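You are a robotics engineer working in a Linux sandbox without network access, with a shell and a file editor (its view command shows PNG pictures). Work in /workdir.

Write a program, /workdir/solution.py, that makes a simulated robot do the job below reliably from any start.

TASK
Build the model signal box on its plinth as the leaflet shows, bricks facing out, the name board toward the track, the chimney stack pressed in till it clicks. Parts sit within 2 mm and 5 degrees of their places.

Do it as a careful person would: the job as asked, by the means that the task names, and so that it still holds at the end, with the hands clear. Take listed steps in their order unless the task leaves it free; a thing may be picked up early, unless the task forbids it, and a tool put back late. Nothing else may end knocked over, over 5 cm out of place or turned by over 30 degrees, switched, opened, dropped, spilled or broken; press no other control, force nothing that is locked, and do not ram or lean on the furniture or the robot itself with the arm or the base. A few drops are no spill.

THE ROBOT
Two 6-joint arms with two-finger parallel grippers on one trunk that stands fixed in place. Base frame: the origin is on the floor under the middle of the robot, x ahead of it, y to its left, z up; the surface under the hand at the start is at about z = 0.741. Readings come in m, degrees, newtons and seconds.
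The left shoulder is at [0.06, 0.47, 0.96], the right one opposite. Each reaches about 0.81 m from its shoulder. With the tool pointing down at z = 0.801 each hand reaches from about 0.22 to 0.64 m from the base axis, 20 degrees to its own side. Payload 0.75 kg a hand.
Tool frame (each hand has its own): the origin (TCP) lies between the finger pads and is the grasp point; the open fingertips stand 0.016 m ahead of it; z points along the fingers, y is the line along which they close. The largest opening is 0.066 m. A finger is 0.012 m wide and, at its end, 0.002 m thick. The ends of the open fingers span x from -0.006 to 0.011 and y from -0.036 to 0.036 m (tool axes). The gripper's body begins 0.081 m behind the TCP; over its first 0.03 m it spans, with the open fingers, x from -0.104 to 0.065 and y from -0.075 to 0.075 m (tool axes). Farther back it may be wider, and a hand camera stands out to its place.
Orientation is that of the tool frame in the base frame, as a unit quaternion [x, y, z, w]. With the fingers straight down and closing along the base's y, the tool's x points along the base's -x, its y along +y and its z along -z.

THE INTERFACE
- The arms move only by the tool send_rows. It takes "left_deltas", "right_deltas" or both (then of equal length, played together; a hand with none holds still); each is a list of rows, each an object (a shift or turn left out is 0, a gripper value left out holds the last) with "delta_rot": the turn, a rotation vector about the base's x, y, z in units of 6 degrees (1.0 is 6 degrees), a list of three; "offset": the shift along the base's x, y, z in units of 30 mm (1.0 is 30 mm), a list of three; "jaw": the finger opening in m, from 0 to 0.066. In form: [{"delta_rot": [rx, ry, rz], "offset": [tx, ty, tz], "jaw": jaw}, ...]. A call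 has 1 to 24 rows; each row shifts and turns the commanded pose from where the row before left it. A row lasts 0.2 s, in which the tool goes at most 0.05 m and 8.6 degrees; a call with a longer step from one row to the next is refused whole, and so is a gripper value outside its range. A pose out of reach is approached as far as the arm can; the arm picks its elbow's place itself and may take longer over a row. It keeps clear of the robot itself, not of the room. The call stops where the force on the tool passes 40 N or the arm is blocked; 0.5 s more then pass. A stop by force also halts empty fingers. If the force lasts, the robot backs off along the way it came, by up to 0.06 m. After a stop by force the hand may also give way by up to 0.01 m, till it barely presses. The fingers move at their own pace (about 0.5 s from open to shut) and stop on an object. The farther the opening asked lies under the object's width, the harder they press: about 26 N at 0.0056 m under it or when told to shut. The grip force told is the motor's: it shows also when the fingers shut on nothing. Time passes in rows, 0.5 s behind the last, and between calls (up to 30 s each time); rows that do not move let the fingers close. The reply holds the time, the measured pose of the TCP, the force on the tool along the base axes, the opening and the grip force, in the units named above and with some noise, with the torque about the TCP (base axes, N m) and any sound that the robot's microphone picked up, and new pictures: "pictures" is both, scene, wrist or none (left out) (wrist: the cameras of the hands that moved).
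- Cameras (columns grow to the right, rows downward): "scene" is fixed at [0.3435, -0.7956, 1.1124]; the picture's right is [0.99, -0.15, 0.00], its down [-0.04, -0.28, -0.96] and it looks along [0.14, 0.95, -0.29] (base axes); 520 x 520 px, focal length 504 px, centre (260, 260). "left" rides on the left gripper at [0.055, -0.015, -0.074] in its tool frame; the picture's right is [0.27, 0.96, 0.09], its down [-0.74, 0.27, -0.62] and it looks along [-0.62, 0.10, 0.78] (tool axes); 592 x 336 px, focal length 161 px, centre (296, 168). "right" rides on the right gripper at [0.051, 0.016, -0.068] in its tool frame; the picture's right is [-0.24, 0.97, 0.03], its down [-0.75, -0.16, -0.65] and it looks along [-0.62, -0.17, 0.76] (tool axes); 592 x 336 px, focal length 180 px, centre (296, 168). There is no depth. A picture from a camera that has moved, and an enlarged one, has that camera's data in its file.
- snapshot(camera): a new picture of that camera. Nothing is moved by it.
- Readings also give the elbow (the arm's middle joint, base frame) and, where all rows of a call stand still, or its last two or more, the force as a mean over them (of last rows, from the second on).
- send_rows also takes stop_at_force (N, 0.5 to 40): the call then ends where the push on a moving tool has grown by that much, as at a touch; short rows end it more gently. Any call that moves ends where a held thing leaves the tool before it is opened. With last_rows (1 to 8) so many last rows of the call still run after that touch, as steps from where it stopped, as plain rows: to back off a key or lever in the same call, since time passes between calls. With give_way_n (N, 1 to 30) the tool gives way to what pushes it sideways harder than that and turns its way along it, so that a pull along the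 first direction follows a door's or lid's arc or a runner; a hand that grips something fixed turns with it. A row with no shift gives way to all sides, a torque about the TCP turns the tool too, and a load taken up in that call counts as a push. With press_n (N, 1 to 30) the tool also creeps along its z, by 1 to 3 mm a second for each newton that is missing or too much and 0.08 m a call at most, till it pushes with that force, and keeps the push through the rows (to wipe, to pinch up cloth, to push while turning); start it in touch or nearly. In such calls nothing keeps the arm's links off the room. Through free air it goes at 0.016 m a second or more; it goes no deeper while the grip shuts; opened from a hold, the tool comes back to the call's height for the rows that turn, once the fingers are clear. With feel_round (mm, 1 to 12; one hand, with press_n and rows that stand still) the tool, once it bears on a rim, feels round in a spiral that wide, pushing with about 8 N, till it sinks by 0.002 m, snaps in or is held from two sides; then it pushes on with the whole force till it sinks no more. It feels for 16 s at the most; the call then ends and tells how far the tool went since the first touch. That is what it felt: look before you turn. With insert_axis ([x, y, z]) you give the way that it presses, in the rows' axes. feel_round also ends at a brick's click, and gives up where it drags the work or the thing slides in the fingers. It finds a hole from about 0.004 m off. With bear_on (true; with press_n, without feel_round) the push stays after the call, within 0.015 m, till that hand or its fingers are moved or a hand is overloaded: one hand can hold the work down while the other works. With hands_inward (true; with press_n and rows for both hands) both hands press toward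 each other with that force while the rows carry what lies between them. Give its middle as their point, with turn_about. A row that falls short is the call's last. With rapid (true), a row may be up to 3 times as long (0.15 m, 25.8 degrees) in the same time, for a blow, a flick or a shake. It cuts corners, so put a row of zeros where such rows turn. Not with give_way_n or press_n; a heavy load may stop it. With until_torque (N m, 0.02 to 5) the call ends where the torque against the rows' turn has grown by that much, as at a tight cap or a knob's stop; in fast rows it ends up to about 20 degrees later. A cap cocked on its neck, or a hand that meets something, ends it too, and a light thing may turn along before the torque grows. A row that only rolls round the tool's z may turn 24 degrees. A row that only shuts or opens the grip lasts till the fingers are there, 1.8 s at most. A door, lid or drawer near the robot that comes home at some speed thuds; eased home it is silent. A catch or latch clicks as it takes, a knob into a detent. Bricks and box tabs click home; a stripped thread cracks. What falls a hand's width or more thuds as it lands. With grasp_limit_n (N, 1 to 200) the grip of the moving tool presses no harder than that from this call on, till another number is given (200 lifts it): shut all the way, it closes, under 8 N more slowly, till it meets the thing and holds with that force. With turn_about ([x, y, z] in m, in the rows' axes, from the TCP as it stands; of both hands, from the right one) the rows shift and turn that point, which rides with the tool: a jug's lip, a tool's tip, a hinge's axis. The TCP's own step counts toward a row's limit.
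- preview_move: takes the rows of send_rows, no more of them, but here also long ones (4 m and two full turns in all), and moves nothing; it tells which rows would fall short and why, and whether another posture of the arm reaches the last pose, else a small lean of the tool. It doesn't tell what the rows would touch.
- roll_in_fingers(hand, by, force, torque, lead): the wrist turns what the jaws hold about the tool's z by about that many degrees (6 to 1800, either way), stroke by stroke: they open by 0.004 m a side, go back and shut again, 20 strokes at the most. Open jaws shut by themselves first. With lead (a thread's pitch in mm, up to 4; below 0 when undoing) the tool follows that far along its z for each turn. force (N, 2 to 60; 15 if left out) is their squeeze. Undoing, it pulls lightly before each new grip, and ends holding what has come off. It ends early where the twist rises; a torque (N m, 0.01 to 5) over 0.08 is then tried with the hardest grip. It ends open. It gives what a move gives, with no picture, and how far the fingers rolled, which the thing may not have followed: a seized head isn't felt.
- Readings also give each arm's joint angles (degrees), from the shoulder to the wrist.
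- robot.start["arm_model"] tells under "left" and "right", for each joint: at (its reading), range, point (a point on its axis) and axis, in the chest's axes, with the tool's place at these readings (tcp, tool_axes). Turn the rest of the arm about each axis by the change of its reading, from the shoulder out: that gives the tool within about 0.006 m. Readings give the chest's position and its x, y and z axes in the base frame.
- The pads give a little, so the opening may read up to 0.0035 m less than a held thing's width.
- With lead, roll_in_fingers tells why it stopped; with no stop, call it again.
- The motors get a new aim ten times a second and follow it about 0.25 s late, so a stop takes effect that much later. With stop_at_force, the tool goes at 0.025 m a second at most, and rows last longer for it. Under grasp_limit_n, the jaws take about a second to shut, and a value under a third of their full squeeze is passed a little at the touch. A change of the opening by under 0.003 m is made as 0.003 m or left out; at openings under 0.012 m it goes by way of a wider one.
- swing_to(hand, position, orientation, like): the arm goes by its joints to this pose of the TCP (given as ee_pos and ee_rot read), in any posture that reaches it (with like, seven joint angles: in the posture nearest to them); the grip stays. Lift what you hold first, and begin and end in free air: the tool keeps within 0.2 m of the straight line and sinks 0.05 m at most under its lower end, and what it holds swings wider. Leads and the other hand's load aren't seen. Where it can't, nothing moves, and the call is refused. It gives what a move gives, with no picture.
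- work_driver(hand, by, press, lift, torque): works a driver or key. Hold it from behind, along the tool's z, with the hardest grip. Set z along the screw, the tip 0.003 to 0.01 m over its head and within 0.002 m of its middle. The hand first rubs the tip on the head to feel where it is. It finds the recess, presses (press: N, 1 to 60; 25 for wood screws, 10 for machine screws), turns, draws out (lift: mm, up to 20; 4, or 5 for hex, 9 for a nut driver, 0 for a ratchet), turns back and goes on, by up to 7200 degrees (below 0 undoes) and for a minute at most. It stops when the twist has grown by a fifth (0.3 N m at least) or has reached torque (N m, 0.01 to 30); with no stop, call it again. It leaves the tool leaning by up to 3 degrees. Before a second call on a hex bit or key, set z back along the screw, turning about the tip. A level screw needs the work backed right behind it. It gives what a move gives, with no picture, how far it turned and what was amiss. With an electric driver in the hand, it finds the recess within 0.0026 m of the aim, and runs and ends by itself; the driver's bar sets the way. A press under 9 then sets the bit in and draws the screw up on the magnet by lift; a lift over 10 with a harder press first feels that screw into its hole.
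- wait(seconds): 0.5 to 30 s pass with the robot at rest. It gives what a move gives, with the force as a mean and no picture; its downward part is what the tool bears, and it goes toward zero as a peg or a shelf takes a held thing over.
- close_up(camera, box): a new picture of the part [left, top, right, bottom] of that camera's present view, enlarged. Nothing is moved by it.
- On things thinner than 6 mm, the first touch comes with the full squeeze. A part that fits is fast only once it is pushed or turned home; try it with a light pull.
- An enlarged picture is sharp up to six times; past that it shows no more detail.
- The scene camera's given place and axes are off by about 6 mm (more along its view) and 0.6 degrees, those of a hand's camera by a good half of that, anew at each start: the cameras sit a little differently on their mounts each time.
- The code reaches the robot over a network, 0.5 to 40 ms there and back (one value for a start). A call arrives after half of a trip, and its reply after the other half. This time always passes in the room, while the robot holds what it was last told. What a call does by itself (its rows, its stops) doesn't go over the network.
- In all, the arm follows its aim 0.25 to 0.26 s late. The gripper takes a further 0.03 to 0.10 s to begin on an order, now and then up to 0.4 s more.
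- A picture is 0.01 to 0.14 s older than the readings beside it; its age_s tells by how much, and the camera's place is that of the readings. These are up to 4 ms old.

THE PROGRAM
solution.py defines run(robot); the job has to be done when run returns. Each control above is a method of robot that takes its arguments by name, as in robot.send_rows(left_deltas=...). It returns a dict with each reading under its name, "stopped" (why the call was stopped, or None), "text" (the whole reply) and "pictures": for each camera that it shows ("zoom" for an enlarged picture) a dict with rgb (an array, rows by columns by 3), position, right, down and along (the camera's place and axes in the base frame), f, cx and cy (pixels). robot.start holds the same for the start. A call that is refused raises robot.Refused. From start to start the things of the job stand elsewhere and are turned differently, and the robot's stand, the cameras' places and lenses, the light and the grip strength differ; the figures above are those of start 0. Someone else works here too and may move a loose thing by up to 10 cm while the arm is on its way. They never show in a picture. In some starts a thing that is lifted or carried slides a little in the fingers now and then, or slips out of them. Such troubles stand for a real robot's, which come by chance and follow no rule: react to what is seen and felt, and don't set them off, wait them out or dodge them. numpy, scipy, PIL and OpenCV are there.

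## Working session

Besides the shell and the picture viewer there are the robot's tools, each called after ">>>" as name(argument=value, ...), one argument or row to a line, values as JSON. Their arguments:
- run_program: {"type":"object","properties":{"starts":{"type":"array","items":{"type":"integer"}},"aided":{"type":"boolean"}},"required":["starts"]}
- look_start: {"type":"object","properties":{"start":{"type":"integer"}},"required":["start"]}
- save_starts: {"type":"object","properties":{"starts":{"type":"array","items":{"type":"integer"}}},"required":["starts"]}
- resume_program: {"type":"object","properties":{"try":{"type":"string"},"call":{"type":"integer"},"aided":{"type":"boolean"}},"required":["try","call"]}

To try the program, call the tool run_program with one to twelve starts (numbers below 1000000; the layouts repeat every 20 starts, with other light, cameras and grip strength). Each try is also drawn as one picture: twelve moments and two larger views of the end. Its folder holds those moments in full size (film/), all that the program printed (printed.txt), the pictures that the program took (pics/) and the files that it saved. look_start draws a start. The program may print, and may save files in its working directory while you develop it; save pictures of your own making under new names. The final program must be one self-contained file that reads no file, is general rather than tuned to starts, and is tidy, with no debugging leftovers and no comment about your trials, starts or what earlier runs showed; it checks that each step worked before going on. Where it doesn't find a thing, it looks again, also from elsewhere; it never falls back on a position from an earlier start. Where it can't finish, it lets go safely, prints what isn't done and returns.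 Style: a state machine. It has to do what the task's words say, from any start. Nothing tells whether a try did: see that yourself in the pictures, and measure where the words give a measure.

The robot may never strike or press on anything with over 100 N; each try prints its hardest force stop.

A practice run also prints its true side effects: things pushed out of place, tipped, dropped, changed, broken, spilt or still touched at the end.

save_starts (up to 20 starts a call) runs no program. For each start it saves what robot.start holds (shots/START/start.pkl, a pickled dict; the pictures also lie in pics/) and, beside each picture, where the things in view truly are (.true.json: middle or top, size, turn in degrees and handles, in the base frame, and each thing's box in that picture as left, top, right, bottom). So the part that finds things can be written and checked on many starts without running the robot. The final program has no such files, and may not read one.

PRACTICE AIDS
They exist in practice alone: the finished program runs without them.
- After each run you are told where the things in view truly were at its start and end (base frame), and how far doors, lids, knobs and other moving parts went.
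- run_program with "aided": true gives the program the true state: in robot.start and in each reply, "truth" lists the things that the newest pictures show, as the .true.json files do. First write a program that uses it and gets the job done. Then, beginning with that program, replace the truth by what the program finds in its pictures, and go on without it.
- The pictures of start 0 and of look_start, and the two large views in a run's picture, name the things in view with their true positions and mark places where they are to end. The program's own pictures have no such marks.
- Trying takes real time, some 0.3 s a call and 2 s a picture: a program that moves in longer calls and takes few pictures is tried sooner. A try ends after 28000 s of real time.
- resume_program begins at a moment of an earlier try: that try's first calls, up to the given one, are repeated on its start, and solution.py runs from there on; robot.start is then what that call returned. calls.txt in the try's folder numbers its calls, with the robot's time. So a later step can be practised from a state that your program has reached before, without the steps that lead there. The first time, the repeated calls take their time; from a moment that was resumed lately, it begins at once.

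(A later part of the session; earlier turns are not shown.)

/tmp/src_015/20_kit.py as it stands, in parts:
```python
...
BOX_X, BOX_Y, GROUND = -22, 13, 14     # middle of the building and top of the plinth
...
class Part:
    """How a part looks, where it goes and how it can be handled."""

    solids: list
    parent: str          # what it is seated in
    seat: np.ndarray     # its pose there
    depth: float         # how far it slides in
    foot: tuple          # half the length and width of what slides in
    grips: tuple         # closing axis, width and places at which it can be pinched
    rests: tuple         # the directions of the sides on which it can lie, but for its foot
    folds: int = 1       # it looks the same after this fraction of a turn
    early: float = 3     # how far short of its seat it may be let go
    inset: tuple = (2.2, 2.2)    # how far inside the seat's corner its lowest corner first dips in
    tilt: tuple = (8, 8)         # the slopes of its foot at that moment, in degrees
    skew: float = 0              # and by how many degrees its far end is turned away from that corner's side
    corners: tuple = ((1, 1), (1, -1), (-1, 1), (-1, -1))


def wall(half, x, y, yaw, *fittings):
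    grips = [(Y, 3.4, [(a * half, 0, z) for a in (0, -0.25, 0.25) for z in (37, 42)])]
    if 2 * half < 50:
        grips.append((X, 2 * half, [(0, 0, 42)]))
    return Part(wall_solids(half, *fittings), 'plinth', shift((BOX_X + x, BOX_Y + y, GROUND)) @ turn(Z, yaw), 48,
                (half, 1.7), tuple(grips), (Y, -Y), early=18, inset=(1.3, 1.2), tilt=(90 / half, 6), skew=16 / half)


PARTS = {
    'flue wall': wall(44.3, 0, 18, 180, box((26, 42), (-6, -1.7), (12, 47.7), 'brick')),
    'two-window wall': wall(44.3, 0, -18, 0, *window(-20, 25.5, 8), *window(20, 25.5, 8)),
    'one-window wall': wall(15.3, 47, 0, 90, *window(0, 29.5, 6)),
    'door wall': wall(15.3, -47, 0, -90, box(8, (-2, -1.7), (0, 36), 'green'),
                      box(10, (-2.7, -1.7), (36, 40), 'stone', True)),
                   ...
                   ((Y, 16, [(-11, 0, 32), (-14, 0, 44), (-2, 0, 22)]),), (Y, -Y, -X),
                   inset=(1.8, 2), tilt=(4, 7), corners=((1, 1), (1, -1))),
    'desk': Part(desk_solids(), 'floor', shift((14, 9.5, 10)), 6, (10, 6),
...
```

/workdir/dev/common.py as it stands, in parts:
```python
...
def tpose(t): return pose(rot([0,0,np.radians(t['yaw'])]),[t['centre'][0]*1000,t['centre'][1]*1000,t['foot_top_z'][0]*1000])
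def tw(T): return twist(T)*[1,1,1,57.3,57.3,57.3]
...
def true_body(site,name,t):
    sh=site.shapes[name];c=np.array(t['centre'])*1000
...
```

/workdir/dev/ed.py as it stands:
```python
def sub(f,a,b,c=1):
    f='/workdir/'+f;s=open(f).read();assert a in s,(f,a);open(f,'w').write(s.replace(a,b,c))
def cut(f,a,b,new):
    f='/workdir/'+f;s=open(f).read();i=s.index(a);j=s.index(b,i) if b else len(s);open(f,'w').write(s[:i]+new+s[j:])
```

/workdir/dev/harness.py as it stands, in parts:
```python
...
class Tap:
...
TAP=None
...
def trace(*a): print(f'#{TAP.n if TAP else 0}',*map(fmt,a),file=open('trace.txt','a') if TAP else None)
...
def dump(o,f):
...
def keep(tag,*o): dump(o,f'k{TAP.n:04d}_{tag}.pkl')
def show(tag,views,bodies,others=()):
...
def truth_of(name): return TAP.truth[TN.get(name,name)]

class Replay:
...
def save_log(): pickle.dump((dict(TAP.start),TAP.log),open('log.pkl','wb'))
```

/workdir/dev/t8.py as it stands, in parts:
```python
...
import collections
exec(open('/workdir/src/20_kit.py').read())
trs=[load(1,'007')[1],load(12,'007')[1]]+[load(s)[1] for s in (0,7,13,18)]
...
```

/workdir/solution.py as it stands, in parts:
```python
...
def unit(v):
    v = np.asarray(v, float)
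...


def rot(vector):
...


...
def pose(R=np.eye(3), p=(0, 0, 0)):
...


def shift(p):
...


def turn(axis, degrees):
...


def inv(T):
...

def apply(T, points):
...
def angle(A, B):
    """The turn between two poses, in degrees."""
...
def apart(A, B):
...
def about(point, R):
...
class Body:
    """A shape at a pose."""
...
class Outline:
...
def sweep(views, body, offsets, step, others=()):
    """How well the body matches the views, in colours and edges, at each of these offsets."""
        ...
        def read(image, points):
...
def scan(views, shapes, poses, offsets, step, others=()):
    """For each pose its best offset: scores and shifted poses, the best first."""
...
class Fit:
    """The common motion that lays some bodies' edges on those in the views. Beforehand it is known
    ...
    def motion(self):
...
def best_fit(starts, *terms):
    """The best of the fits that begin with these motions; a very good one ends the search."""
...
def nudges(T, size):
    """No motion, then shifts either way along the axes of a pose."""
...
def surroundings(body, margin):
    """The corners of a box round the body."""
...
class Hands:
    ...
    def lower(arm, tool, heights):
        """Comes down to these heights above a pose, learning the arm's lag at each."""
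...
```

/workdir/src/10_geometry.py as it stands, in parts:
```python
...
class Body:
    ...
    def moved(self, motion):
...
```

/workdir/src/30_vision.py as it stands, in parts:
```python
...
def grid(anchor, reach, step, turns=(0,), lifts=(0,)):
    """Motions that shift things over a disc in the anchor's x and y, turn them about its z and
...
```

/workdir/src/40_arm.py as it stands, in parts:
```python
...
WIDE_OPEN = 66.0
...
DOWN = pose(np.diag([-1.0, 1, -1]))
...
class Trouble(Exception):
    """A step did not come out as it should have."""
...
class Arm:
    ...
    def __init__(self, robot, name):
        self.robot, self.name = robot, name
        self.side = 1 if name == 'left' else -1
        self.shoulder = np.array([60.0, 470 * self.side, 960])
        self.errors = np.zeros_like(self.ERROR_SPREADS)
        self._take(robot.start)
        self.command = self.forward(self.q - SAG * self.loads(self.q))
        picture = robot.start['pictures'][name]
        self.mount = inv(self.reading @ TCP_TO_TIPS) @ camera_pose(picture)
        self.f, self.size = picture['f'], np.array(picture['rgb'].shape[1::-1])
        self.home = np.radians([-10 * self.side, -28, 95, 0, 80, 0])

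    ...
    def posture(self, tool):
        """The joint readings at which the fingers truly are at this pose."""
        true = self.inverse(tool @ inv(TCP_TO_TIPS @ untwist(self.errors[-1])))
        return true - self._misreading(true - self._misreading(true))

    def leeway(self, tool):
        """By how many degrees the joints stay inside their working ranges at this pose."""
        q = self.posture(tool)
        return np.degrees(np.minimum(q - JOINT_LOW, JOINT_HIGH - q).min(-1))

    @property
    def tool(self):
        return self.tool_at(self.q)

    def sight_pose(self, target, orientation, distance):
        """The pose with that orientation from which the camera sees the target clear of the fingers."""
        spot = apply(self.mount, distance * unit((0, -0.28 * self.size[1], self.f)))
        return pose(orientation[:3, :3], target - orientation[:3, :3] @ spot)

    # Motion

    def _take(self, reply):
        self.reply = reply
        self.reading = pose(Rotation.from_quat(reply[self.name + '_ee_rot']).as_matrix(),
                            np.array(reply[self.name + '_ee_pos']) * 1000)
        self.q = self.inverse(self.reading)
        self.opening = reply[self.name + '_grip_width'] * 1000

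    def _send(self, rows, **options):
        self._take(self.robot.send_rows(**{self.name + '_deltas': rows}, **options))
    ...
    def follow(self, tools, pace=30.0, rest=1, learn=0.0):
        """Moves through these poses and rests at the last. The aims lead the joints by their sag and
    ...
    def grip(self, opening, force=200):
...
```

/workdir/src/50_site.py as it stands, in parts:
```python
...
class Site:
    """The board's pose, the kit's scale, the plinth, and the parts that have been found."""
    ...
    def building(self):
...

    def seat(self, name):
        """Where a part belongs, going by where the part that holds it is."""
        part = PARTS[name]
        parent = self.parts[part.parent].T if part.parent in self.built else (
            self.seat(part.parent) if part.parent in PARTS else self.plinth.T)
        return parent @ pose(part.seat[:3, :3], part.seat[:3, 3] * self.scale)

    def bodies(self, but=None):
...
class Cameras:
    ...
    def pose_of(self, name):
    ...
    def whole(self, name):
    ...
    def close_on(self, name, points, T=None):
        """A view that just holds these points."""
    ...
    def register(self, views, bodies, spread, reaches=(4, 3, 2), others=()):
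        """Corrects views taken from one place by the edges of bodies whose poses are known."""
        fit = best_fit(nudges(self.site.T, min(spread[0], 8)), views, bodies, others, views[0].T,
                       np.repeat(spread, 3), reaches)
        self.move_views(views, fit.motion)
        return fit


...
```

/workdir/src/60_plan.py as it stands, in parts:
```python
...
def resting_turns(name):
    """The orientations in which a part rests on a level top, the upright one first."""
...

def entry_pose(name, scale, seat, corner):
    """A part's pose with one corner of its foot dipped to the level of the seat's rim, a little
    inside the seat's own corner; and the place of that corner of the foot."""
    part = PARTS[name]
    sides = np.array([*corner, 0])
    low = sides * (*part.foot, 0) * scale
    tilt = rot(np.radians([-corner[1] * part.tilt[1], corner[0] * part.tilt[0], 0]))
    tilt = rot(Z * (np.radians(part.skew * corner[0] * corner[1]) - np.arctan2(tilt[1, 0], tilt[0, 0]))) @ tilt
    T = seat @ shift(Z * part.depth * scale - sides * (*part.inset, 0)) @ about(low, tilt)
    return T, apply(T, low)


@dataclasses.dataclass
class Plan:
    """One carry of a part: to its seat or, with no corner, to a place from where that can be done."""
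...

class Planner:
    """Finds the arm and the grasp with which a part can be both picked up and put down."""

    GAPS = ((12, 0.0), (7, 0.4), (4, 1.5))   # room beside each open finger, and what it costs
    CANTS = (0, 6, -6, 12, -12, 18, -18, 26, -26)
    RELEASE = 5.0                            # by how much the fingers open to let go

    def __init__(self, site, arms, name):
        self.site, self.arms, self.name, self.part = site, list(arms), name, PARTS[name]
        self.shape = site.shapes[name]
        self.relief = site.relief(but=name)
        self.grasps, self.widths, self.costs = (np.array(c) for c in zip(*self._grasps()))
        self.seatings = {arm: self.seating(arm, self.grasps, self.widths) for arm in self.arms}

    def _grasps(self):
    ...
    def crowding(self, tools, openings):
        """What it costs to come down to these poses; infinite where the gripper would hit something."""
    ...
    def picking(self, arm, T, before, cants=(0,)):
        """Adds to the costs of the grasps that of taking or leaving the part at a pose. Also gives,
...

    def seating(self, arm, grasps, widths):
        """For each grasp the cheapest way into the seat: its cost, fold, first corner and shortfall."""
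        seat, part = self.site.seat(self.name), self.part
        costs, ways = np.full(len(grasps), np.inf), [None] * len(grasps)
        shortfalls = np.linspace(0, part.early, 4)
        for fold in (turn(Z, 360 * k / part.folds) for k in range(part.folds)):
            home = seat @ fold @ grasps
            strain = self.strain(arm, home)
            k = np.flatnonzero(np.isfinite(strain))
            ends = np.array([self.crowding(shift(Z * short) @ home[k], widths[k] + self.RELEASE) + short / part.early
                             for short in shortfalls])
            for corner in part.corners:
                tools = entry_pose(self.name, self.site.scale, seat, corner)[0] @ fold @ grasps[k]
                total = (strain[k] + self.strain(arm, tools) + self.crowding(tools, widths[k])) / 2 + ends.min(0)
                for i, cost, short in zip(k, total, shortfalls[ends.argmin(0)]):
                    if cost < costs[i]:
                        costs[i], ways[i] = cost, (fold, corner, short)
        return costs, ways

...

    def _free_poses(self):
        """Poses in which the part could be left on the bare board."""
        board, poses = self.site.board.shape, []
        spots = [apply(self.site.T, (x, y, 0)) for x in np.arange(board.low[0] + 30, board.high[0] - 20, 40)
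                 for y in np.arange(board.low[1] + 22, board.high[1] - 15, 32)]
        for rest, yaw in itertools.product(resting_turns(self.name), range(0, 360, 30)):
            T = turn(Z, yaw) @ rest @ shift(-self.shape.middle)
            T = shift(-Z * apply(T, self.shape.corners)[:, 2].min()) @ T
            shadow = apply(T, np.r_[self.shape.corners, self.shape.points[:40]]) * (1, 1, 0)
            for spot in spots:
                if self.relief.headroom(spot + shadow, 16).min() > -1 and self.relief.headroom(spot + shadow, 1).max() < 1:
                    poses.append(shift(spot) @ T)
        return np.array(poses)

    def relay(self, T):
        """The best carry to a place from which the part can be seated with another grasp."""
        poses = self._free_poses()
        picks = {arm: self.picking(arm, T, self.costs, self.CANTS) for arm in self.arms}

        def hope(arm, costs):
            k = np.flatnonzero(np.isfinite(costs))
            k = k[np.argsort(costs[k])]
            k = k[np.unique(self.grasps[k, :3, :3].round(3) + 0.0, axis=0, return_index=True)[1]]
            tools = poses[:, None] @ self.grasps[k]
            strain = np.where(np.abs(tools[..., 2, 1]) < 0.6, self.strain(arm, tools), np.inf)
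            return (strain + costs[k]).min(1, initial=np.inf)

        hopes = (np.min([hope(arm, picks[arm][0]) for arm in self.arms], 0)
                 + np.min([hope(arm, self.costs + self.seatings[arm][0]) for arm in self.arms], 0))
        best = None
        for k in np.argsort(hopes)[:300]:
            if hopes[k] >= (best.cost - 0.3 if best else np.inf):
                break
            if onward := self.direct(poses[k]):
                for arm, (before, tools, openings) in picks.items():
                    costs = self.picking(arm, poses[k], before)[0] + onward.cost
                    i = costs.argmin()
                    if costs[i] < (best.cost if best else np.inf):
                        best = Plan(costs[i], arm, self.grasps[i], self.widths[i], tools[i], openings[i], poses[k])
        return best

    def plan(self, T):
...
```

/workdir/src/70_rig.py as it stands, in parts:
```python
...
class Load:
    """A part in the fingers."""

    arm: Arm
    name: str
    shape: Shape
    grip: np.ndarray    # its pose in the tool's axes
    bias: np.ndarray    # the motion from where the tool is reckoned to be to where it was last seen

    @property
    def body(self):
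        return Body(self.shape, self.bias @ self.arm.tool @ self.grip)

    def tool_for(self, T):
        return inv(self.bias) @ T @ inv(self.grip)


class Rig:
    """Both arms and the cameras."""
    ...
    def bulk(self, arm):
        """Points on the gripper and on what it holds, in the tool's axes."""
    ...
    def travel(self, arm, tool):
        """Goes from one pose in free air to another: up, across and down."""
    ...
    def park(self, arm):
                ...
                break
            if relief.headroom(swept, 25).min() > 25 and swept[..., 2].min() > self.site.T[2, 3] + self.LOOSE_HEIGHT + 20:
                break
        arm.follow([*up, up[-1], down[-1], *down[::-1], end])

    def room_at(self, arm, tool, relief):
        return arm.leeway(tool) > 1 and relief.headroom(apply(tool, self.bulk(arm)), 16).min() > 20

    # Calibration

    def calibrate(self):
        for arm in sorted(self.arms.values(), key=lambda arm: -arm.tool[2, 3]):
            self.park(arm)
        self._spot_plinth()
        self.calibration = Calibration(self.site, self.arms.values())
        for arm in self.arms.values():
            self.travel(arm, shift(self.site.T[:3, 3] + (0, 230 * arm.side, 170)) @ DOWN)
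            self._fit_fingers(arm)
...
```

View /tmp/a.png

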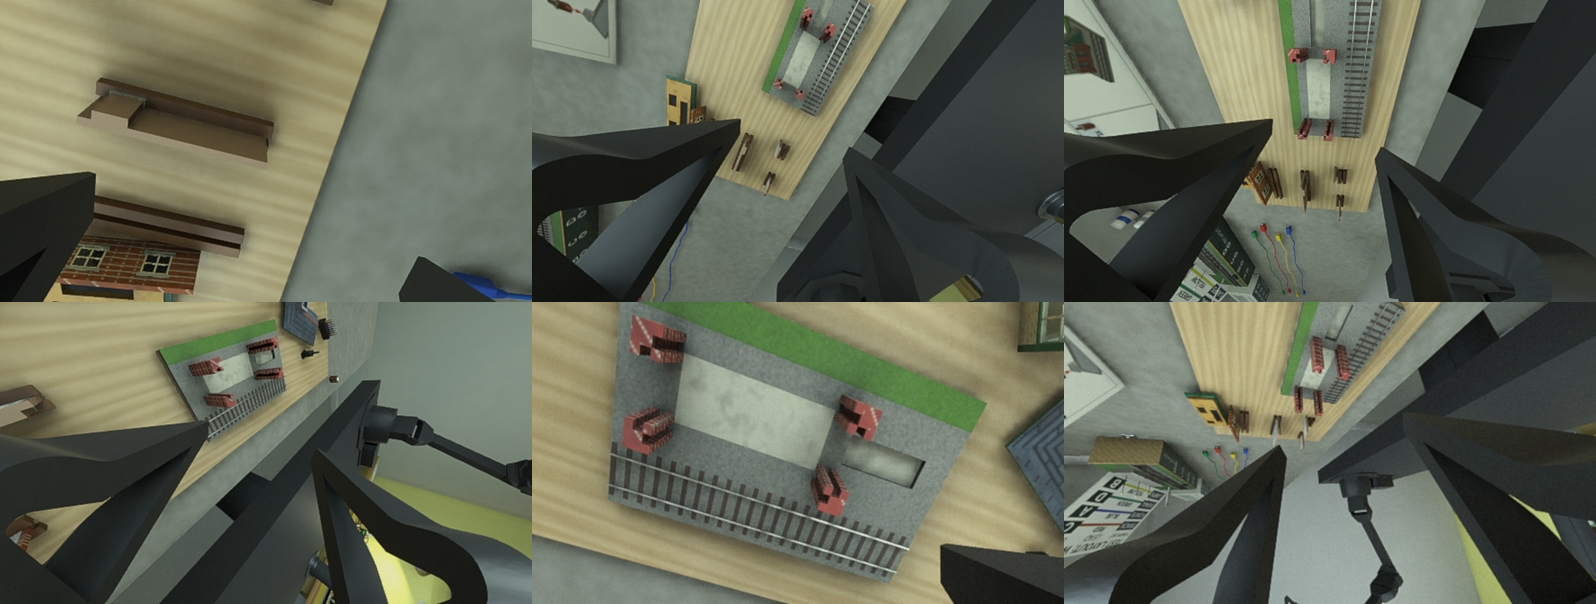

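```bash
cd /workdir/dev && python - <<'E'
from ed import *
# kit
sub('src/20_kit.py','''    corners: tuple = ((1, 1), (1, -1), (-1, 1), (-1, -1))
''','''    corners: tuple = ((1, 1), (1, -1), (-1, 1), (-1, -1))
    slant: float = 0             # how far it keeps off along x for each millimetre above its seat
''')
sub('src/20_kit.py',"early=18, inset=(1.3, 1.2), tilt=(90 / half, 6), skew=16 / half)","early=18, inset=(1.3, 1.3), tilt=(90 / half, 9), skew=16 / half)")
sub('src/20_kit.py',"corners=((1, 1), (1, -1))),","corners=((1, 1), (1, -1)), slant=0.3),")
# planner
cut('src/60_plan.py','def entry_pose(','class Planner:','''def entry_pose(part, scale, corner, height=0.0):
    """A part's pose, in its seat's axes, with one corner of its foot dipped to that height above
    the seat's rim, a little inside the seat's own corner."""
    sides = np.array([*corner, 0])
    tilt = rot(np.radians([-corner[1] * part.tilt[1], corner[0] * part.tilt[0], 0]))
    tilt = rot(Z * (np.radians(part.skew * corner[0] * corner[1]) - np.arctan2(tilt[1, 0], tilt[0, 0]))) @ tilt
    offset = Z * (part.depth * scale + height) + X * part.slant * max(height - 4, 0) - sides * (*part.inset, 0)
    return shift(offset) @ about(sides * (*part.foot, 0) * scale, tilt)


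@dataclasses.dataclass
class Plan:
    """One carry of a part: to its seat or else to a stopover, from where that can be done."""

    cost: float
    arm: Arm
    width: float
    pick: np.ndarray     # the tool's pose as it takes the part
    opening: float       # of the fingers as they come down round the part
    stopover: np.ndarray = None


@dataclasses.dataclass
class Way:
    """How a part goes into its seat."""

    fold: np.ndarray     # which of its like turns it takes there
    corner: tuple        # the corner that goes in first
    shortfall: float     # how far above its seat it is let go


''')
sub('src/60_plan.py','''        self.seatings = {arm: self.seating(arm, self.grasps, self.widths) for arm in self.arms}
''','''
    @functools.cached_property
    def seatings(self):
        """For each arm, what it costs to seat the part with each grasp."""
        return {arm: self.costs + np.min([costs for costs, *_ in self._seating(arm, self.grasps, self.widths)], 0)
                for arm in self.arms}
''')
cut('src/60_plan.py','    def seating(self','    def _free_poses','''    def _seating(self, arm, grasps, widths):
        """For each fold and first corner, the costs and shortfalls of going in with these grasps."""
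        seat, part = self.site.seat(self.name), self.part
        shortfalls = np.linspace(0, part.early, 4)
        for fold in (turn(Z, 360 * k / part.folds) for k in range(part.folds)):
            home = seat @ fold @ grasps
            strain = self.strain(arm, home)
            k = np.flatnonzero(np.isfinite(strain))
            ends = np.zeros((len(shortfalls), len(grasps)))
            for end, short in zip(ends, shortfalls):
                end[k] = self.crowding(shift(Z * short) @ home[k], widths[k] + self.RELEASE) + short / part.early
            for corner in part.corners:
                tools = seat @ entry_pose(part, self.site.scale, corner) @ fold @ grasps[k]
                costs = strain / 2 + ends.min(0)
                costs[k] += (self.strain(arm, tools) + self.crowding(tools, widths[k])) / 2
                yield costs, fold, corner, shortfalls[ends.argmin(0)]

    def ways(self, arm, grasp, width):
        """The ways in which the part can be seated from the grasp that it is in, the best first."""
        found = sorted(self._seating(arm, grasp[None], np.array([width])), key=lambda way: way[0][0])
        return [Way(fold, corner, shortfalls[0]) for costs, fold, corner, shortfalls in found
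                if costs[0] < found[0][0][0] + 1]

    def direct(self, T, cants=(0,)):
        plans = []
        for arm, seating in self.seatings.items():
            costs, tools, openings = self.picking(arm, T, seating, cants)
            i = costs.argmin()
            if np.isfinite(costs[i]):
                plans.append(Plan(costs[i], arm, self.widths[i], tools[i], openings[i]))
        return min(plans, key=lambda plan: plan.cost, default=None)

''')
sub('src/60_plan.py',"hope(arm, self.costs + self.seatings[arm][0])","hope(arm, self.seatings[arm])")
sub('src/60_plan.py',"Plan(costs[i], arm, self.grasps[i], self.widths[i], tools[i], openings[i], poses[k])","Plan(costs[i], arm, self.widths[i], tools[i], openings[i], poses[k])")
# arm
cut('src/40_arm.py','    def sight_pose(','    # Motion','''    def sight_pose(self, target, orientation, distance):
        """The pose with that orientation from which the camera sees the target clear of the fingers."""
        tool = orientation.copy()
        tool[..., :3, 3] = target - tool[..., :3, :3] @ apply(self.mount, distance * self.gaze)
        return tool

''')
sub('src/40_arm.py',"        self.home = np","        self.gaze = unit((0, -0.28 * self.size[1], self.f))\n        self.home = np")
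sub('src/40_arm.py',"""        self.opening = reply[self.name + '_grip_width'] * 1000
""","""        self.opening = reply[self.name + '_grip_width'] * 1000
        self.lift = reply[self.name + '_ft_force'][2]
""")
# rig
sub('src/70_rig.py','''    # Calibration
''','''    def look_at(self, points, direction, distance):
        """A view of these points, from as nearly that direction as either hand can manage."""
        target, relief, options = points.mean(0), self.site.relief(), []
        for arm, farther in itertools.product(self.arms.values(), (0, 50, 110)):
            tools = arm.sight_pose(target, OUTLOOKS, distance + farther)
            tools = tools[arm.leeway(tools) > 4]
            off = np.arccos(np.clip(unit((tools @ arm.mount)[:, :3, 3] - target) @ unit(direction), -1, 1))
            costs = off + 0.08 * np.linalg.norm(arm.posture(tools) - arm.q, axis=1) + farther / 500
            options += zip(costs, itertools.repeat(arm), tools)
        for _, arm, tool in sorted(options, key=lambda option: option[0]):
            lowest = apply(tool, self.bulk(arm))[:, 2].min() - self.site.T[2, 3]
            if lowest > self.LOOSE_HEIGHT + 20 and self.room_at(arm, tool, relief):
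                self.travel(arm, tool)
                return self.cameras.close_on(arm.name, points)
        raise Trouble('no hand can get a look there')

    # Calibration
''')
sub('src/70_rig.py','''@dataclasses.dataclass
class Load''','''OUTLOOKS = np.array([turn(X, sideways) @ turn(Y, forward) @ turn(Z, roll) @ DOWN for roll in range(0, 360, 20)
                     for sideways in range(-45, 46, 15) for forward in range(-60, 46, 15)])


@dataclasses.dataclass
class Load''')
sub('src/70_rig.py','''    shape: Shape
''','''    shape: Shape
    width: float
''')
E
cd /workdir && cat > src/80_hands.py <<'E'


# ---------------------------------------------------------------------------------------------
# Handling the parts
# ---------------------------------------------------------------------------------------------

class Hands:
    """Picks parts up, measures them in the fingers and puts them down."""

    def __init__(self, rig, finder):
        self.rig, self.site, self.cameras, self.finder = rig, rig.site, rig.cameras, finder

    def _approach(self, arm, body, orientation):
        """Brings the arm's camera near a body, with the tool turned like that."""
        relief = self.site.relief()
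        for distance in range(int(110 + body.shape.radius), 400, 15):
            tool = arm.sight_pose(body.middle, orientation, distance)
            if self.rig.room_at(arm, tool, relief):
                return self.rig.travel(arm, tool)
        self.rig.travel(arm, shift(Z * 70) @ orientation)

    @staticmethod
    def _lower(arm, tool, heights):
        """Comes down to these heights above a pose, learning the arm's lag at each."""
        for height in heights:
            goal = shift(Z * height) @ tool
            arm.follow([goal], pace=max(apart(arm.tool, goal) / 6, 1.5), learn=min(height / 20, 0.6))
            trace('lower', height, tw(inv(shift(goal[:3, 3])) @ arm.tool @ inv(pose(goal[:3, :3]))), arm.lift)

    @staticmethod
    def rise(arm):
        start = arm.tool
        arm.follow([shift(Z * 25) @ start], pace=4, rest=0)
        arm.follow([shift(Z * 70) @ start], pace=10)

    def pick(self, name, plan):
        arm, body = plan.arm, self.site.parts[name]
        taking = inv(body.T) @ plan.pick
        self._approach(arm, body, plan.pick)
        arm.grip(WIDE_OPEN)
        first = self.cameras.close_on(arm.name, body.surroundings(10))
        self.finder.refine(name, [first], 5)
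        self.rig.travel(arm, shift(Z * 45) @ body.T @ taking)
        self._lower(arm, body.T @ taking, (28,))
        self.finder.refine(name, [first, self.cameras.close_on(arm.name, body.surroundings(6))], 2)
        arm.grip(plan.opening)
        self._lower(arm, body.T @ taking, (16, 6, 0))
        arm.grip(0)
        trace('closed', arm.opening, plan.width, arm.reply[arm.name + '_gripper_force'])
        if not -2.2 < arm.opening - plan.width < 2.5:
            arm.grip(plan.opening)
            self.rise(arm)
            raise Trouble(f'the fingers did not close on the {name}')
        self.rig.load = Load(arm, name, body.shape, plan.width, inv(arm.tool) @ body.T, STILL)
        del self.site.parts[name]
        self.rise(arm)
        self.measure_aloft()
        trace('grip vs plan', tw(self.rig.load.grip @ taking))

    def _measure(self, views, spread):
        """Corrects the pose of the part in the fingers, in which it may have slid and turned."""
        load = self.rig.load
        if not load.held:
            raise Trouble(f'the {load.name} has slipped out of the fingers')
        pinch = load.bias @ load.arm.tool @ shift(-Z * 4) @ turn(X, -90)
        terms = views, [load.body], self.site.bodies(), pinch, spread, (8, 6, 4, 3, 2)
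        fit = best_fit(nudges(pinch, spread[0]), *terms)
        for enough, reach, turns in ((0.8, 6, range(-8, 9, 8)), (0.65, 16, range(-88, 89, 8))):
            if fit.share < enough:
                found = scan(views, [load.body], grid(pinch, 0, 1, turns), grid(pinch, reach, 1, (-3, 0, 3)), 1.2)
                fit = best_fit([fit.motion, *(motion for _, motion in found[:3])], *terms)
        trace('measure', fit.share, fit.count, fit.x * [1, 1, 1, 57, 57, 57])
        show('held', views, [load.body.moved(fit.motion), *self.site.bodies()[1:]])
        if fit.share < 0.55:
            raise Trouble(f'it is not clear how the {load.name} lies in the fingers')
        load.grip = inv(load.bias @ load.arm.tool) @ fit.motion @ load.body.T

    def measure_aloft(self):
        load = self.rig.load
        load.bias = STILL
        self._measure([self.cameras.close_on(camera, load.body.surroundings(8)) for camera in (load.arm.name, 'scene')],
                      [2, 2, 1.5, 3, 3, 5])

    def measure_at_seat(self):
        """Finds anew where the building stands and how the held part lies against it."""
        load, site, cameras = self.rig.load, self.site, self.cameras
        seat = Body(load.shape, site.seat(load.name))
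        points = np.r_[load.body.surroundings(4), seat.surroundings(25 - seat.shape.radius / 3)]
        own = cameras.close_on(load.arm.name, points)
        scene = cameras.close_on('scene', np.r_[points, site.ground_floor])
        self.finder.track(own, scene, [load.body])
        load.bias = own.T @ inv(cameras.pose_of(load.arm.name))
        if (parent := PARTS[load.name].parent) in PARTS:
            self.finder.settle(parent, [own, scene], [load.body])
        self._measure([own, scene], [1.5, 1.5, 0.7, 2, 1, 3])

    def release(self, T, gap):
        """Lets go of the part, which should come to rest at that pose."""
        load = self.rig.load
        load.arm.grip(load.arm.opening + 1 + gap)
        self.site.parts[load.name], self.rig.load = Body(load.shape, T), None
        self.rise(load.arm)
        load.arm.grip(WIDE_OPEN)

    def set_down(self, T):
        load = self.rig.load
        self.rig.travel(load.arm, shift(Z * 45) @ load.tool_for(T))
        self._lower(load.arm, load.tool_for(T), (25,))
        self.measure_aloft()
        self._lower(load.arm, shift(-Z * 0.7) @ load.tool_for(T), (14, 6, 0))
        self.release(T, 8)


class Insertion:
    """Feeds the held part into its seat: tilted, one corner first, and only then upright.
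    All poses here are in the seat's axes."""

    def __init__(self, hands, way):
        self.hands, self.site, self.load, self.way = hands, hands.site, hands.rig.load, way
        self.name, self.arm, self.part = self.load.name, self.load.arm, PARTS[self.load.name]
        self.rim = self.part.depth * self.site.scale
        self.foot = np.array([(1, 1, 0), (1, -1, 0), (-1, 1, 0), (-1, -1, 0)]) \
            * (*np.multiply(way.corner, self.part.foot), 0) * self.site.scale
        self.onward = np.multiply(way.corner, np.sign(self.part.inset))

    @property
    def now(self):
        return inv(self.site.seat(self.name)) @ self.load.body.T @ inv(self.way.fold)

    @property
    def depths(self):
        """How far each corner of the foot is under the rim; the first is the one that leads."""
        return self.rim - apply(self.now, self.foot)[:, 2]

    @property
    def to_go(self):
        """How far the leading corner still is from the seat's corner, in x and y."""
        return (self.foot[0] - apply(self.now, self.foot[0]))[:2] * self.onward

    def _entry(self, height):
        return entry_pose(self.part, self.site.scale, self.way.corner, height)

    def _tool_for(self, T):
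        return self.load.tool_for(self.site.seat(self.name) @ T @ self.way.fold)

    def _go(self, *poses, pace=1.0, learn=0.0):
        self.arm.follow([self._tool_for(T) for T in poses], pace, learn=learn)
        self._tell('go', poses[-1])

    def _tell(self, tag, T=None):
        trace('  ', tag, tw(self.now)[2:], 'togo', self.to_go, 'depths', self.depths,
              *(() if T is None else ('err', self.now[:3, 3] - T[:3, 3])), 'Fz', self.arm.lift)

    def _look(self):
        self.hands.measure_at_seat()
        self._tell('SEEN')

    def attempt(self):
        """Tells whether the part got deep enough to be let go; if not, it is lifted out again."""
        self.hands.rig.travel(self.arm, self._tool_for(self._entry(32)))
        self._go(self._entry(20), pace=3, learn=0.7)
        self._go(self._entry(11), pace=2, learn=0.4)
        self._look()
        if self._land() and self._slide_in() and self._sink():
            return True
        self._go(shift(Z * (max(self.depths.max(), 0) + 8)) @ self.now, self._entry(20), pace=2)
        return False

    def _astray(self):
        return self.depths[0] < 0.6 and (self.to_go < -0.3).any()

    def _land(self):
        for height in (7, 4.5, 2.5):
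            self._go(self._entry(height), learn=0.25)
        self._go(self._entry(-1.2))
        return not self._astray() and (self.to_go < np.abs(self.part.inset) * 1.5 + 1.4).all()

    def _slide_in(self):
        """Nudges the leading corner into the seat's, bearing down lightly, till the whole foot drops in."""
        for _ in range(3):
            beyond = np.full(2, 0.4)
            for _ in range(4):
                if self.depths.min() > 1 or self._astray():
                    break
                aside = (np.abs(self.part.inset) + beyond) * self.onward
                self._go(shift((*aside, 0)) @ self._entry(-max(self.depths[0], 0) - 1.8), pace=0.5)
                beyond += 0.3 + 0.6 * np.clip(self.to_go, -0.5, 2)
            self._look()
            if self.depths.min() > 0.35 or self._astray():
                break
        return self.depths.min() > 0.1

    def _sink(self):
        """Rights the part and lowers it."""
        stalls = 0
        while stalls < 3:
            height = self.now[2, 3]
            stride = 10 if angle(self.now, STILL) < 2 else 4
            self._go(shift(Z * max(height - stride, self.way.shortfall - 0.5)), pace=1.5)
            self._look()
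            if self.now[2, 3] < min(self.way.shortfall + 2.5, self.rim - 2) and angle(self.now, STILL) < 4:
                return True
            stalls += self.now[2, 3] > height - 2
        return False
E
cat > src/75_find.py <<'E'


# ---------------------------------------------------------------------------------------------
# Finding the parts
# ---------------------------------------------------------------------------------------------

class Finder:
    """Keeps what is known of the parts' and the plinth's poses in line with the pictures."""

    PATCHES = [(x, y) for x in (-340, -170, 0, 170, 340) for y in (-50, 140)]

    def __init__(self, rig):
        self.rig, self.site, self.cameras = rig, rig.site, rig.cameras

    def views_of(self, points, distance, directions):
        views = [self.rig.look_at(points, direction, distance) for direction in directions]
        return [*views, self.cameras.close_on('scene', points)]

    def patch_views(self, patch):
        points = apply(self.site.T @ shift((*patch, 0)), list(itertools.product((-100, 100), (-105, 105), (-10, 30))))
        return self.views_of(points, 300, np.array([(-0.3, -0.6, 1), (0.4, 0.4, 1)]) @ self.site.T[:3, :3].T)

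    def refine(self, name, views, reach):
        """Corrects the pose of a loose part."""
        body, others = self.site.parts[name], self.site.bodies(but=name)
        found = scan(views, [body], [STILL], grid(shift(body.middle), reach, 1, range(-6, 7, 3)), 1.2, others)
        fit = best_fit([STILL, found[0][1]], views, [body], others, shift(body.middle),
                       [reach, reach, 0.7, 2, 2, 8], (8, 6, 4, 3, 2))
        body.T = fit.motion @ body.T
        trace('refine', name, fit.share, fit.count, fit.x * [1, 1, 1, 57, 57, 57], 'score', np.array([sweep([v], [body], STILL[None], 1.2, others)[0] for v in views]))
        show('refine', views, [body], others)
        if sweep(views[-1:], [body], STILL[None], 1.2, others)[0] < 0.15:
            raise Trouble(f'the {name} is no longer where it was')

    def track(self, own, scene, others=()):
        """Follows the plinth, which slides easily, and corrects the two views by the building."""
        site, cameras = self.site, self.cameras
        anchor = site.seat('floor')
        terms = [own, scene], site.building, others, anchor, [10, 10, 0.01, 0.01, 0.01, 6], (8, 5, 3, 2)
        fit = Fit(*terms)
        for enough, reach, step, turns in ((0.8, 7, 1, (0,)), (0.62, 50, 2.5, range(-36, 37, 12))):
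            if fit.share < enough:
                found = scan([own, scene], site.landmarks, grid(anchor, 0, 1, turns),
                             grid(anchor, reach, step, np.arange(-6, 6.1, step)), step, [*site.building, *others])
                fit = best_fit([fit.motion, *(motion for _, motion in found[:2])], *terms)
        if fit.share < 0.55:
            show('lost', [own, scene], site.building)
            raise Trouble('the plinth is not to be seen clearly')
        for body in site.building:
            body.T = fit.motion @ body.T
        f1 = cameras.register([own], site.building, (0.7, 0.2), (8, 5, 3, 2), others)
        f2 = cameras.register([scene], site.building, (0.3, 0.02), (4, 3, 2), others)
        trace('slid', fit.share, fit.x[[0, 1, 5]] * [1, 1, 57], 'reg', f1.share, apply(f1.motion, anchor[:3, 3]) - anchor[:3, 3], f2.share, apply(f2.motion, anchor[:3, 3]) - anchor[:3, 3])

    def settle(self, name, views, others=()):
        """Finds how a seated part lies within its play."""
        site, body = self.site, self.site.parts[name]
        fit = Fit(views, [body], [*site.bodies(but=name), *others], body.T, [0.7, 0.7, 0.1, 0.1, 0.1, 0.7])
        if fit.share > 0.6 and apart(fit.motion @ body.T, site.seat(name)) < 2:
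            body.T = fit.motion @ body.T
        trace('settle', name, fit.share, tw(inv(site.seat(name)) @ body.T))

    def seated(self, name):
        """Looks whether a part that was let go in its seat does sit there."""
        site, body = self.site, self.site.parts[name]
        points = np.r_[body.surroundings(12), site.ground_floor[4:]]
        aside = np.cross(Z, unit(self.cameras.scene_pose[:3, 3] - body.middle))
        own = self.rig.look_at(points, Z - 0.8 * aside * np.sign(aside[0]), 190)
        scene = self.cameras.close_on('scene', np.r_[points, site.ground_floor])
        self.track(own, scene, [body])
        others, seat = site.bodies(but=name), site.seat(name)
        body.T = min((seat @ turn(Z, 360 * k / PARTS[name].folds) for k in range(PARTS[name].folds)),
                     key=lambda T: angle(T, body.T))
        lifts = np.arange(0, PARTS[name].depth + 2, 0.7)
        found = scan([own, scene], [body], grid(seat, 0, 1, lifts=lifts[::6]), grid(seat, 1, 1, lifts=lifts[:6]), 1, others)
        fit = best_fit([found[0][1], STILL], [own, scene], [body], others, body.T, [1, 1, 5, 3, 3, 2], (8, 6, 4, 3, 2))
        off = np.linalg.norm(apply(fit.motion, body.middle) - body.middle)
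        body.T = fit.motion @ body.T
        score = sweep([own, scene], [body], STILL[None], 1, others)[0]
        trace('SEATED', name, fit.share, fit.count, score, fit.x * [1, 1, 1, 57, 57, 57])
        show('seated', [own, scene], [body, *others[1:]])
        return fit.share > 0.5 and off < 1.7 and angle(fit.motion, STILL) < 4.5
E
cat > src/90_job.py <<'E'


# ---------------------------------------------------------------------------------------------
# The job
# ---------------------------------------------------------------------------------------------

class State(enum.Enum):
    CALIBRATE = enum.auto()
    SURVEY = enum.auto()
    INSPECT = enum.auto()
    PICK = enum.auto()
    SET_DOWN = enum.auto()
    INSERT = enum.auto()
    CHECK = enum.auto()
    PRESS = enum.auto()
    RECOVER = enum.auto()
    FINISH = enum.auto()


class Job:
    """The state machine. Each state is a method that does its step and names the next state."""

    MOST_TROUBLES = 6    # with any one part

    def __init__(self, robot):
        self.site = Site()
        self.rig = Rig(robot, self.site)
        self.finder = Finder(self.rig)
        self.hands = Hands(self.rig, self.finder)
        self.plan, self.troubles = None, 0

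    @property
    def name(self):
        """The part whose turn it is."""
        return next((name for name in PARTS if name not in self.site.built), None)

    def run(self, state=State.CALIBRATE):
        while state:
            watch(self, state)
            try:
                state = getattr(self, state.name.lower())()
            except Trouble as trouble:
                print(f'{state.name}: {trouble}')
                trace('TROUBLE', trouble)
                self.troubles += 1
                state = State.RECOVER if self.troubles < self.MOST_TROUBLES else None

    def planner(self):
        return Planner(self.site, self.rig.arms.values(), self.name)

    def calibrate(self):
        self.rig.calibrate()
        return State.SURVEY

    def survey(self):
        self.finder.survey()
        return State.INSPECT

    def inspect(self):
        self.finder.inspect(self.name)
        self.plan = self.planner().plan(self.site.parts[self.name].T)
        if not self.plan:
            self.troubles = 99
            raise Trouble(f'neither hand can take the {self.name}')
        trace('=====', self.name, self.plan.arm.name, self.plan.cost, 'relay' if self.plan.stopover is not None else '', 'lean', np.degrees(np.arccos(-self.plan.pick[2, 2])), (inv(self.site.parts[self.name].T) @ self.plan.pick)[:3, 3])
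        return State.PICK

    def pick(self):
        self.hands.pick(self.name, self.plan)
        return State.INSERT if self.plan.stopover is None else State.SET_DOWN

    def set_down(self):
        self.hands.set_down(self.plan.stopover)
        return State.INSPECT

    def insert(self):
        load = self.rig.load
        for attempt in range(10):
            ways = self.planner().ways(load.arm, inv(load.grip), load.width)
            if not ways:
                raise Trouble(f'the {self.name} can not be seated as it is held')
            way = ways[attempt // 2 % len(ways)]
            trace('-- attempt', attempt, way.corner, way.shortfall, len(ways))
            if Insertion(self.hands, way).attempt():
                self.hands.release(self.site.seat(self.name) @ way.fold, Planner.RELEASE)
                return State.CHECK
        raise Trouble(f'the {self.name} does not go in')

    def check(self):
        if self.name == 'chimney':
            self.finder.seated(self.name)
            return State.FINISH
        if not self.finder.seated(self.name):
            raise Trouble(f'the {self.name} does not sit right')
        self.site.built.append(self.name)
        self.troubles = 0
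        return State.INSPECT if self.name else State.FINISH

    def recover(self):
        load = self.rig.load
        if load:
            self.hands.rise(load.arm)
            if load.held:
                self.hands.measure_aloft()
                return State.INSERT if self.plan.stopover is None else State.SET_DOWN
            self.rig.load = None
            load.arm.grip(WIDE_OPEN)
        return State.SURVEY

    def finish(self):
        for arm in self.rig.arms.values():
            self.rig.park(arm)


def run(robot):
    Job(robot).run()
E
cd dev && python - <<'E'
from ed import *
sub('src/70_rig.py','''    def tool_for(self, T):''','''    @property
    def held(self):
        return self.arm.opening > min(self.width / 2, 5)

    def tool_for(self, T):''')
sub('src/50_site.py','''    def seat(self, name):''','''    @property
    def landmarks(self):
        """The pieces of the building that show best."""
        return [self.plinth, *(self.parts[name] for name in ('floor', 'cabin', 'roof') if name in self.built)]

    @property
    def ground_floor(self):
        """The corners of a box round the piers, the lower ones first."""
        corners = [(BOX_X + x, BOX_Y + y, z) for z in (0, 66) for x in (-60, 60) for y in (-32, 32)]
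        return apply(self.plinth.T, np.multiply(corners, self.scale))

    def seat(self, name):''')
sub('src/50_site.py',"fit = best_fit(nudges(self.site.T, min(spread[0], 8)), views, bodies, others, views[0].T,\n                       np.repeat(spread, 3), reaches)",
"starts = nudges(self.site.T, 8) if spread[0] > 5 else [STILL]\n        fit = best_fit(starts, views, bodies, others, views[0].T, np.repeat(spread, 3), reaches)")
E
cat > e4.py <<'E'

def truth_frame(job):
    if not hasattr(job,'M'): job.M=job.site.T@inv(tpose(truth_of('plinth')))
    return job.M
def watch(job,state):
    global JOB
    JOB=job;trace('STATE',state.name,job.name,'t',round(time.time()-T0),'cpu',round(time.process_time()-C0))
    if state.name in('INSPECT','INSERT','SURVEY','CHECK','PRESS'): keep(state.name,job,TAP.truth)
def _survey(s):
    M=truth_frame(JOB)
    if not s.site.parts:
        V=[s.patch_views(p) for p in s.PATCHES]
        dump((s.site,V,{n:truth_of(n) for n in PARTS},M),'survey.pkl')
    else: s.cameras.whole('scene')
    for n in PARTS:
        if n not in s.site.built:
            old=s.site.parts.get(n);s.site.parts[n]=true_body(s.site,n,truth_of(n)).moved(M)
            if old and apart(old.T,s.site.parts[n].T)>3 or n==JOB.name: trace('TRUTH',truth_of(n))
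def _inspect(s,n):
    b=s.site.parts[n];V=s.views_of(b.surroundings(15),140+b.shape.radius,[(-.6,.4,1),(.5,-.5,1)]);t=truth_of(n)
    dump((s.site,V,n,t,JOB.M),f'inspect{TAP.n:04d}.pkl')
    c=apply(JOB.M,np.array(t['centre'])*1000);others=s.site.bodies(but=n);B=Body(b.shape,shift(-b.shape.middle))
    f=scan(V,[B],[shift(c)@turn(Z,y+t['yaw'])@r for r in resting_turns(n) for y in range(0,360,15)],grid(shift(c),2,1,(-5,0,5)),1.5,others)
    b.T=f[0][1]@B.T if t['tilt']>10 else true_body(s.site,n,t).moved(JOB.M).T
    fit=Fit(V,[b],others,shift(b.middle),[3,3,3,10,10,10],(10,8,6,4,3,2));b.T=fit.motion@b.T
    trace('inspect',n,f[0][0],fit.share,'tilt',t['tilt']);show('inspect',V,[b],others)
Finder.survey=_survey;Finder.inspect=_inspect
def run(robot):
    global TAP,T0,C0
    T0,C0=time.time(),time.process_time();TAP=Tap(robot)
    try: Job(TAP).run()
    finally: save_log()
E
cd /workdir && cat > build.sh <<'E'
#!/bin/sh
cd /workdir; cat src/*.py dev/common.py dev/harness.py dev/$1.py > solution.py; python -m py_compile solution.py
E
chmod +x build.sh && ./build.sh e4 && cd dev && export OMP_NUM_THREADS=1 && cat > t14.py <<'E'
from lib import *
import lib
lib.TAP=TAP=Tap(Replay('015_start19'));os.chdir('/tmp');open('trace.txt','w')
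t=time.time();job=Job(TAP);job.rig.calibrate();print(time.time()-t);print(open('trace.txt').read()[:2500])
E
python t14.py | cut -c1-80
```

```text
16.036828994750977
#6 fingers 0.93
#9 sight 0.96 [-14.93 9.34 8.38 -1.73 -1.43 -1.69]
#12 sight 0.93 [4.78 -2.75 1.24 0.06 -0.40 -0.34]
#16 sight 0.92 [-1.40 -0.34 -0.45 0.41 -0.01 0.36]
#19 sight 0.95 [0.47 0.10 -0.02 -0.12 -0.07 -0.20]
#22 sight 0.89 [-1.78 -1.32 -1.51 -0.14 0.22 0.12]
#26 sight 0.97 [1.06 0.25 0.53 0.34 -0.27 -0.29]
#29 sight 0.95 [-1.38 0.92 1.07 0.15 0.24 0.21]
#32 sight 0.89 [0.27 1.12 -0.41 0.26 0.05 0.21]
#35 sight 0.92 [0.43 1.40 0.09 0.10 0.03 0.14]
#39 sight 0.58 [-1.74 2.00 -7.64 -0.78 0.28 0.35]
#42 sight 0.67 [1.32 -0.51 1.25 0.10 -0.14 -0.25]
#45 sight 0.94 [-0.02 -0.25 0.55 0.03 0.04 -0.08]
#49 fingers 0.94
#53 sight 0.94 [-3.33 -10.16 -3.30 -1.53 1.26 -2.93]
#56 sight 0.88 [0.51 0.34 2.22 0.45 0.16 0.18]
#59 sight 0.88 [0.56 2.38 -0.22 0.07 -0.60 -0.33]
#62 sight 0.87 [0.47 0.13 -0.23 0.09 0.02 0.03]
#65 sight 0.86 [-0.89 0.35 0.33 0.01 0.03 0.17]
#69 sight 0.88 [-1.18 -1.20 -0.04 -0.15 0.13 -0.10]
#72 sight 0.84 [0.04 0.57 0.08 0.05 0.08 0.03]
#75 sight 0.90 [-0.24 0.21 0.42 0.02 -0.05 0.05]
#78 sight 0.87 [-0.13 0.25 0.30 0.01 -0.09 -0.05]
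#81 sight 0.96 [0.26 0.43 -0.14 0.09 -0.07 -0.04]
#84 sight 0.97 [0.61 0.06 -0.01 0.00 -0.20 -0.14]
#87 sight 0.96 [1.33 -0.27 -0.20 -0.07 -0.18 -0.10]
#91 scene 0.71 [-7.79 -0.93 15.60 -0.18 0.26 -0.06]
```

```bash
cd /workdir && ls src dev/e4.py && ./build.sh e4 && wc -l solution.py
```

```text
dev/e4.py

src:
00_head.py
10_geometry.py
20_kit.py
30_vision.py
40_arm.py
50_site.py
60_plan.py
70_rig.py
75_find.py
80_hands.py
90_job.py
2068 solution.py
```

>>> run_program(
  starts=[19,13],
  aided=true,
)

```text
start 19: the program ran to its end; ended at 837 s after 448 calls; force stops 0; side effects: sb front is still touched; picture: runs/016_start19/film.png
truly, at the start (base frame, m): two-window wall middle [0.508, 0.188, 0.781], turned -82.0 degrees; flue wall middle [0.424, 0.208, 0.781], turned -90.0 degrees; door wall middle [0.351, 0.245, 0.781], turned -90.0 degrees; one-window wall middle [0.366, 0.162, 0.781], turned -88.0 degrees; socketed floor middle [0.549, 0.169, 0.767], turned -81.0 degrees; lever frame middle [0.397, -0.273, 0.775], turned -143.0 degrees; model stove middle [0.369, -0.186, 0.778], turned 107.0 degrees; model desk middle [0.268, -0.344, 0.761], turned 41.0 degrees; glazed cabin middle [0.505, -0.134, 0.782], turned -56.0 degrees; slate roof middle [0.423, -0.182, 0.774], turned -115.0 degrees; green stair unit middle [0.471, -0.267, 0.786], turned 150.0 degrees; brick chimney stack middle [0.608, -0.194, 0.755], turned -96.0 degrees; signal box plinth middle [0.383, -0.011, 0.788], turned -90.0 degrees; signal box kit board middle [0.423, -0.01, 0.758], turned -90.0 degrees
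truly, at the end (base frame, m): two-window wall middle [0.374, 0.008, 0.853], turned -91.0 degrees; flue wall middle [0.413, 0.012, 0.794], turned 90.0 degrees; door wall middle [0.351, 0.245, 0.781], turned -90.0 degrees; one-window wall middle [0.366, 0.162, 0.781], turned -88.0 degrees; socketed floor middle [0.549, 0.169, 0.767], turned -81.0 degrees; lever frame middle [0.397, -0.273, 0.775], turned -143.0 degrees; model stove middle [0.369, -0.186, 0.778], turned 107.0 degrees; model desk middle [0.268, -0.344, 0.761], turned 41.0 degrees; glazed cabin middle [0.505, -0.134, 0.782], turned -56.0 degrees; slate roof middle [0.423, -0.182, 0.774], turned -115.0 degrees; green stair unit middle [0.471, -0.267, 0.786], turned 150.0 degrees; brick chimney stack middle [0.608, -0.194, 0.755], turned -96.0 degrees; signal box plinth middle [0.382, -0.008, 0.788], turned -90.0 degrees; signal box kit board middle [0.423, -0.01, 0.758], turned -90.0 degrees; signal box leaflet middle [0.762, -0.048, 0.876], turned -87.0 degrees
INSERT: the plinth is not to be seen clearly
INSERT: the plinth is not to be seen clearly
INSERT: the plinth is not to be seen clearly
INSERT: the plinth is not to be seen clearly
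INSERT: the plinth is not to be seen clearly
INSERT: the plinth is not to be seen clearly

start 13: the program ran to its end; ended at 822 s after 458 calls; force stops 0; side effects: sb door is still touched; picture: runs/016_start13/film.png
truly, at the start (base frame, m): two-window wall middle [0.486, 0.281, 0.765], turned -85.0 degrees; flue wall middle [0.418, 0.274, 0.765], turned -85.0 degrees; door wall middle [0.34, 0.305, 0.765], turned -85.0 degrees; one-window wall middle [0.333, 0.247, 0.765], turned -80.0 degrees; socketed floor middle [0.539, 0.019, 0.75], turned -45.0 degrees; lever frame middle [0.538, -0.065, 0.759], turned -112.0 degrees; model stove middle [0.298, -0.106, 0.751], turned 168.0 degrees; model desk middle [0.293, -0.013, 0.744], turned -54.0 degrees; glazed cabin middle [0.526, 0.165, 0.766], turned -140.0 degrees; slate roof middle [0.452, -0.138, 0.758], turned 11.0 degrees; green stair unit middle [0.54, -0.218, 0.77], turned -11.0 degrees; brick chimney stack middle [0.53, 0.296, 0.749], turned -88.0 degrees; signal box plinth middle [0.396, 0.047, 0.772], turned -85.0 degrees; blue plug middle [0.467, 0.473, 0.738], turned 95.0 degrees; signal box kit board middle [0.437, 0.051, 0.741], turned -85.0 degrees; red plug middle [0.543, 0.48, 0.738], turned 95.0 degrees
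truly, at the end (base frame, m): two-window wall middle [0.391, 0.064, 0.779], turned -85.0 degrees; flue wall middle [0.428, 0.067, 0.779], turned 95.0 degrees; door wall middle [0.407, 0.113, 0.839], turned -175.0 degrees; one-window wall middle [0.412, 0.02, 0.779], turned 5.0 degrees; socketed floor middle [0.537, 0.021, 0.75], turned -45.0 degrees; lever frame middle [0.537, -0.064, 0.759], turned -112.0 degrees; model stove middle [0.298, -0.106, 0.751], turned 168.0 degrees; model desk middle [0.292, -0.013, 0.744], turned -57.0 degrees; glazed cabin middle [0.522, 0.166, 0.766], turned -139.0 degrees; slate roof middle [0.451, -0.137, 0.758], turned 12.0 degrees; green stair unit middle [0.539, -0.216, 0.77], turned -10.0 degrees; brick chimney stack middle [0.526, 0.298, 0.749], turned -88.0 degrees; signal box plinth middle [0.398, 0.043, 0.772], turned -85.0 degrees; signal box kit board middle [0.434, 0.051, 0.741], turned -84.0 degrees; signal box leaflet middle [0.756, 0.027, 0.869], turned -92.0 degrees; blue plug middle [0.467, 0.473, 0.738], turned 95.0 degrees
INSERT: the plinth is not to be seen clearly
INSERT: the plinth is not to be seen clearly
INSERT: the plinth is not to be seen clearly
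INSERT: the plinth is not to be seen clearly
INSERT: the plinth is not to be seen clearly
INSERT: the plinth is not to be seen clearly
```

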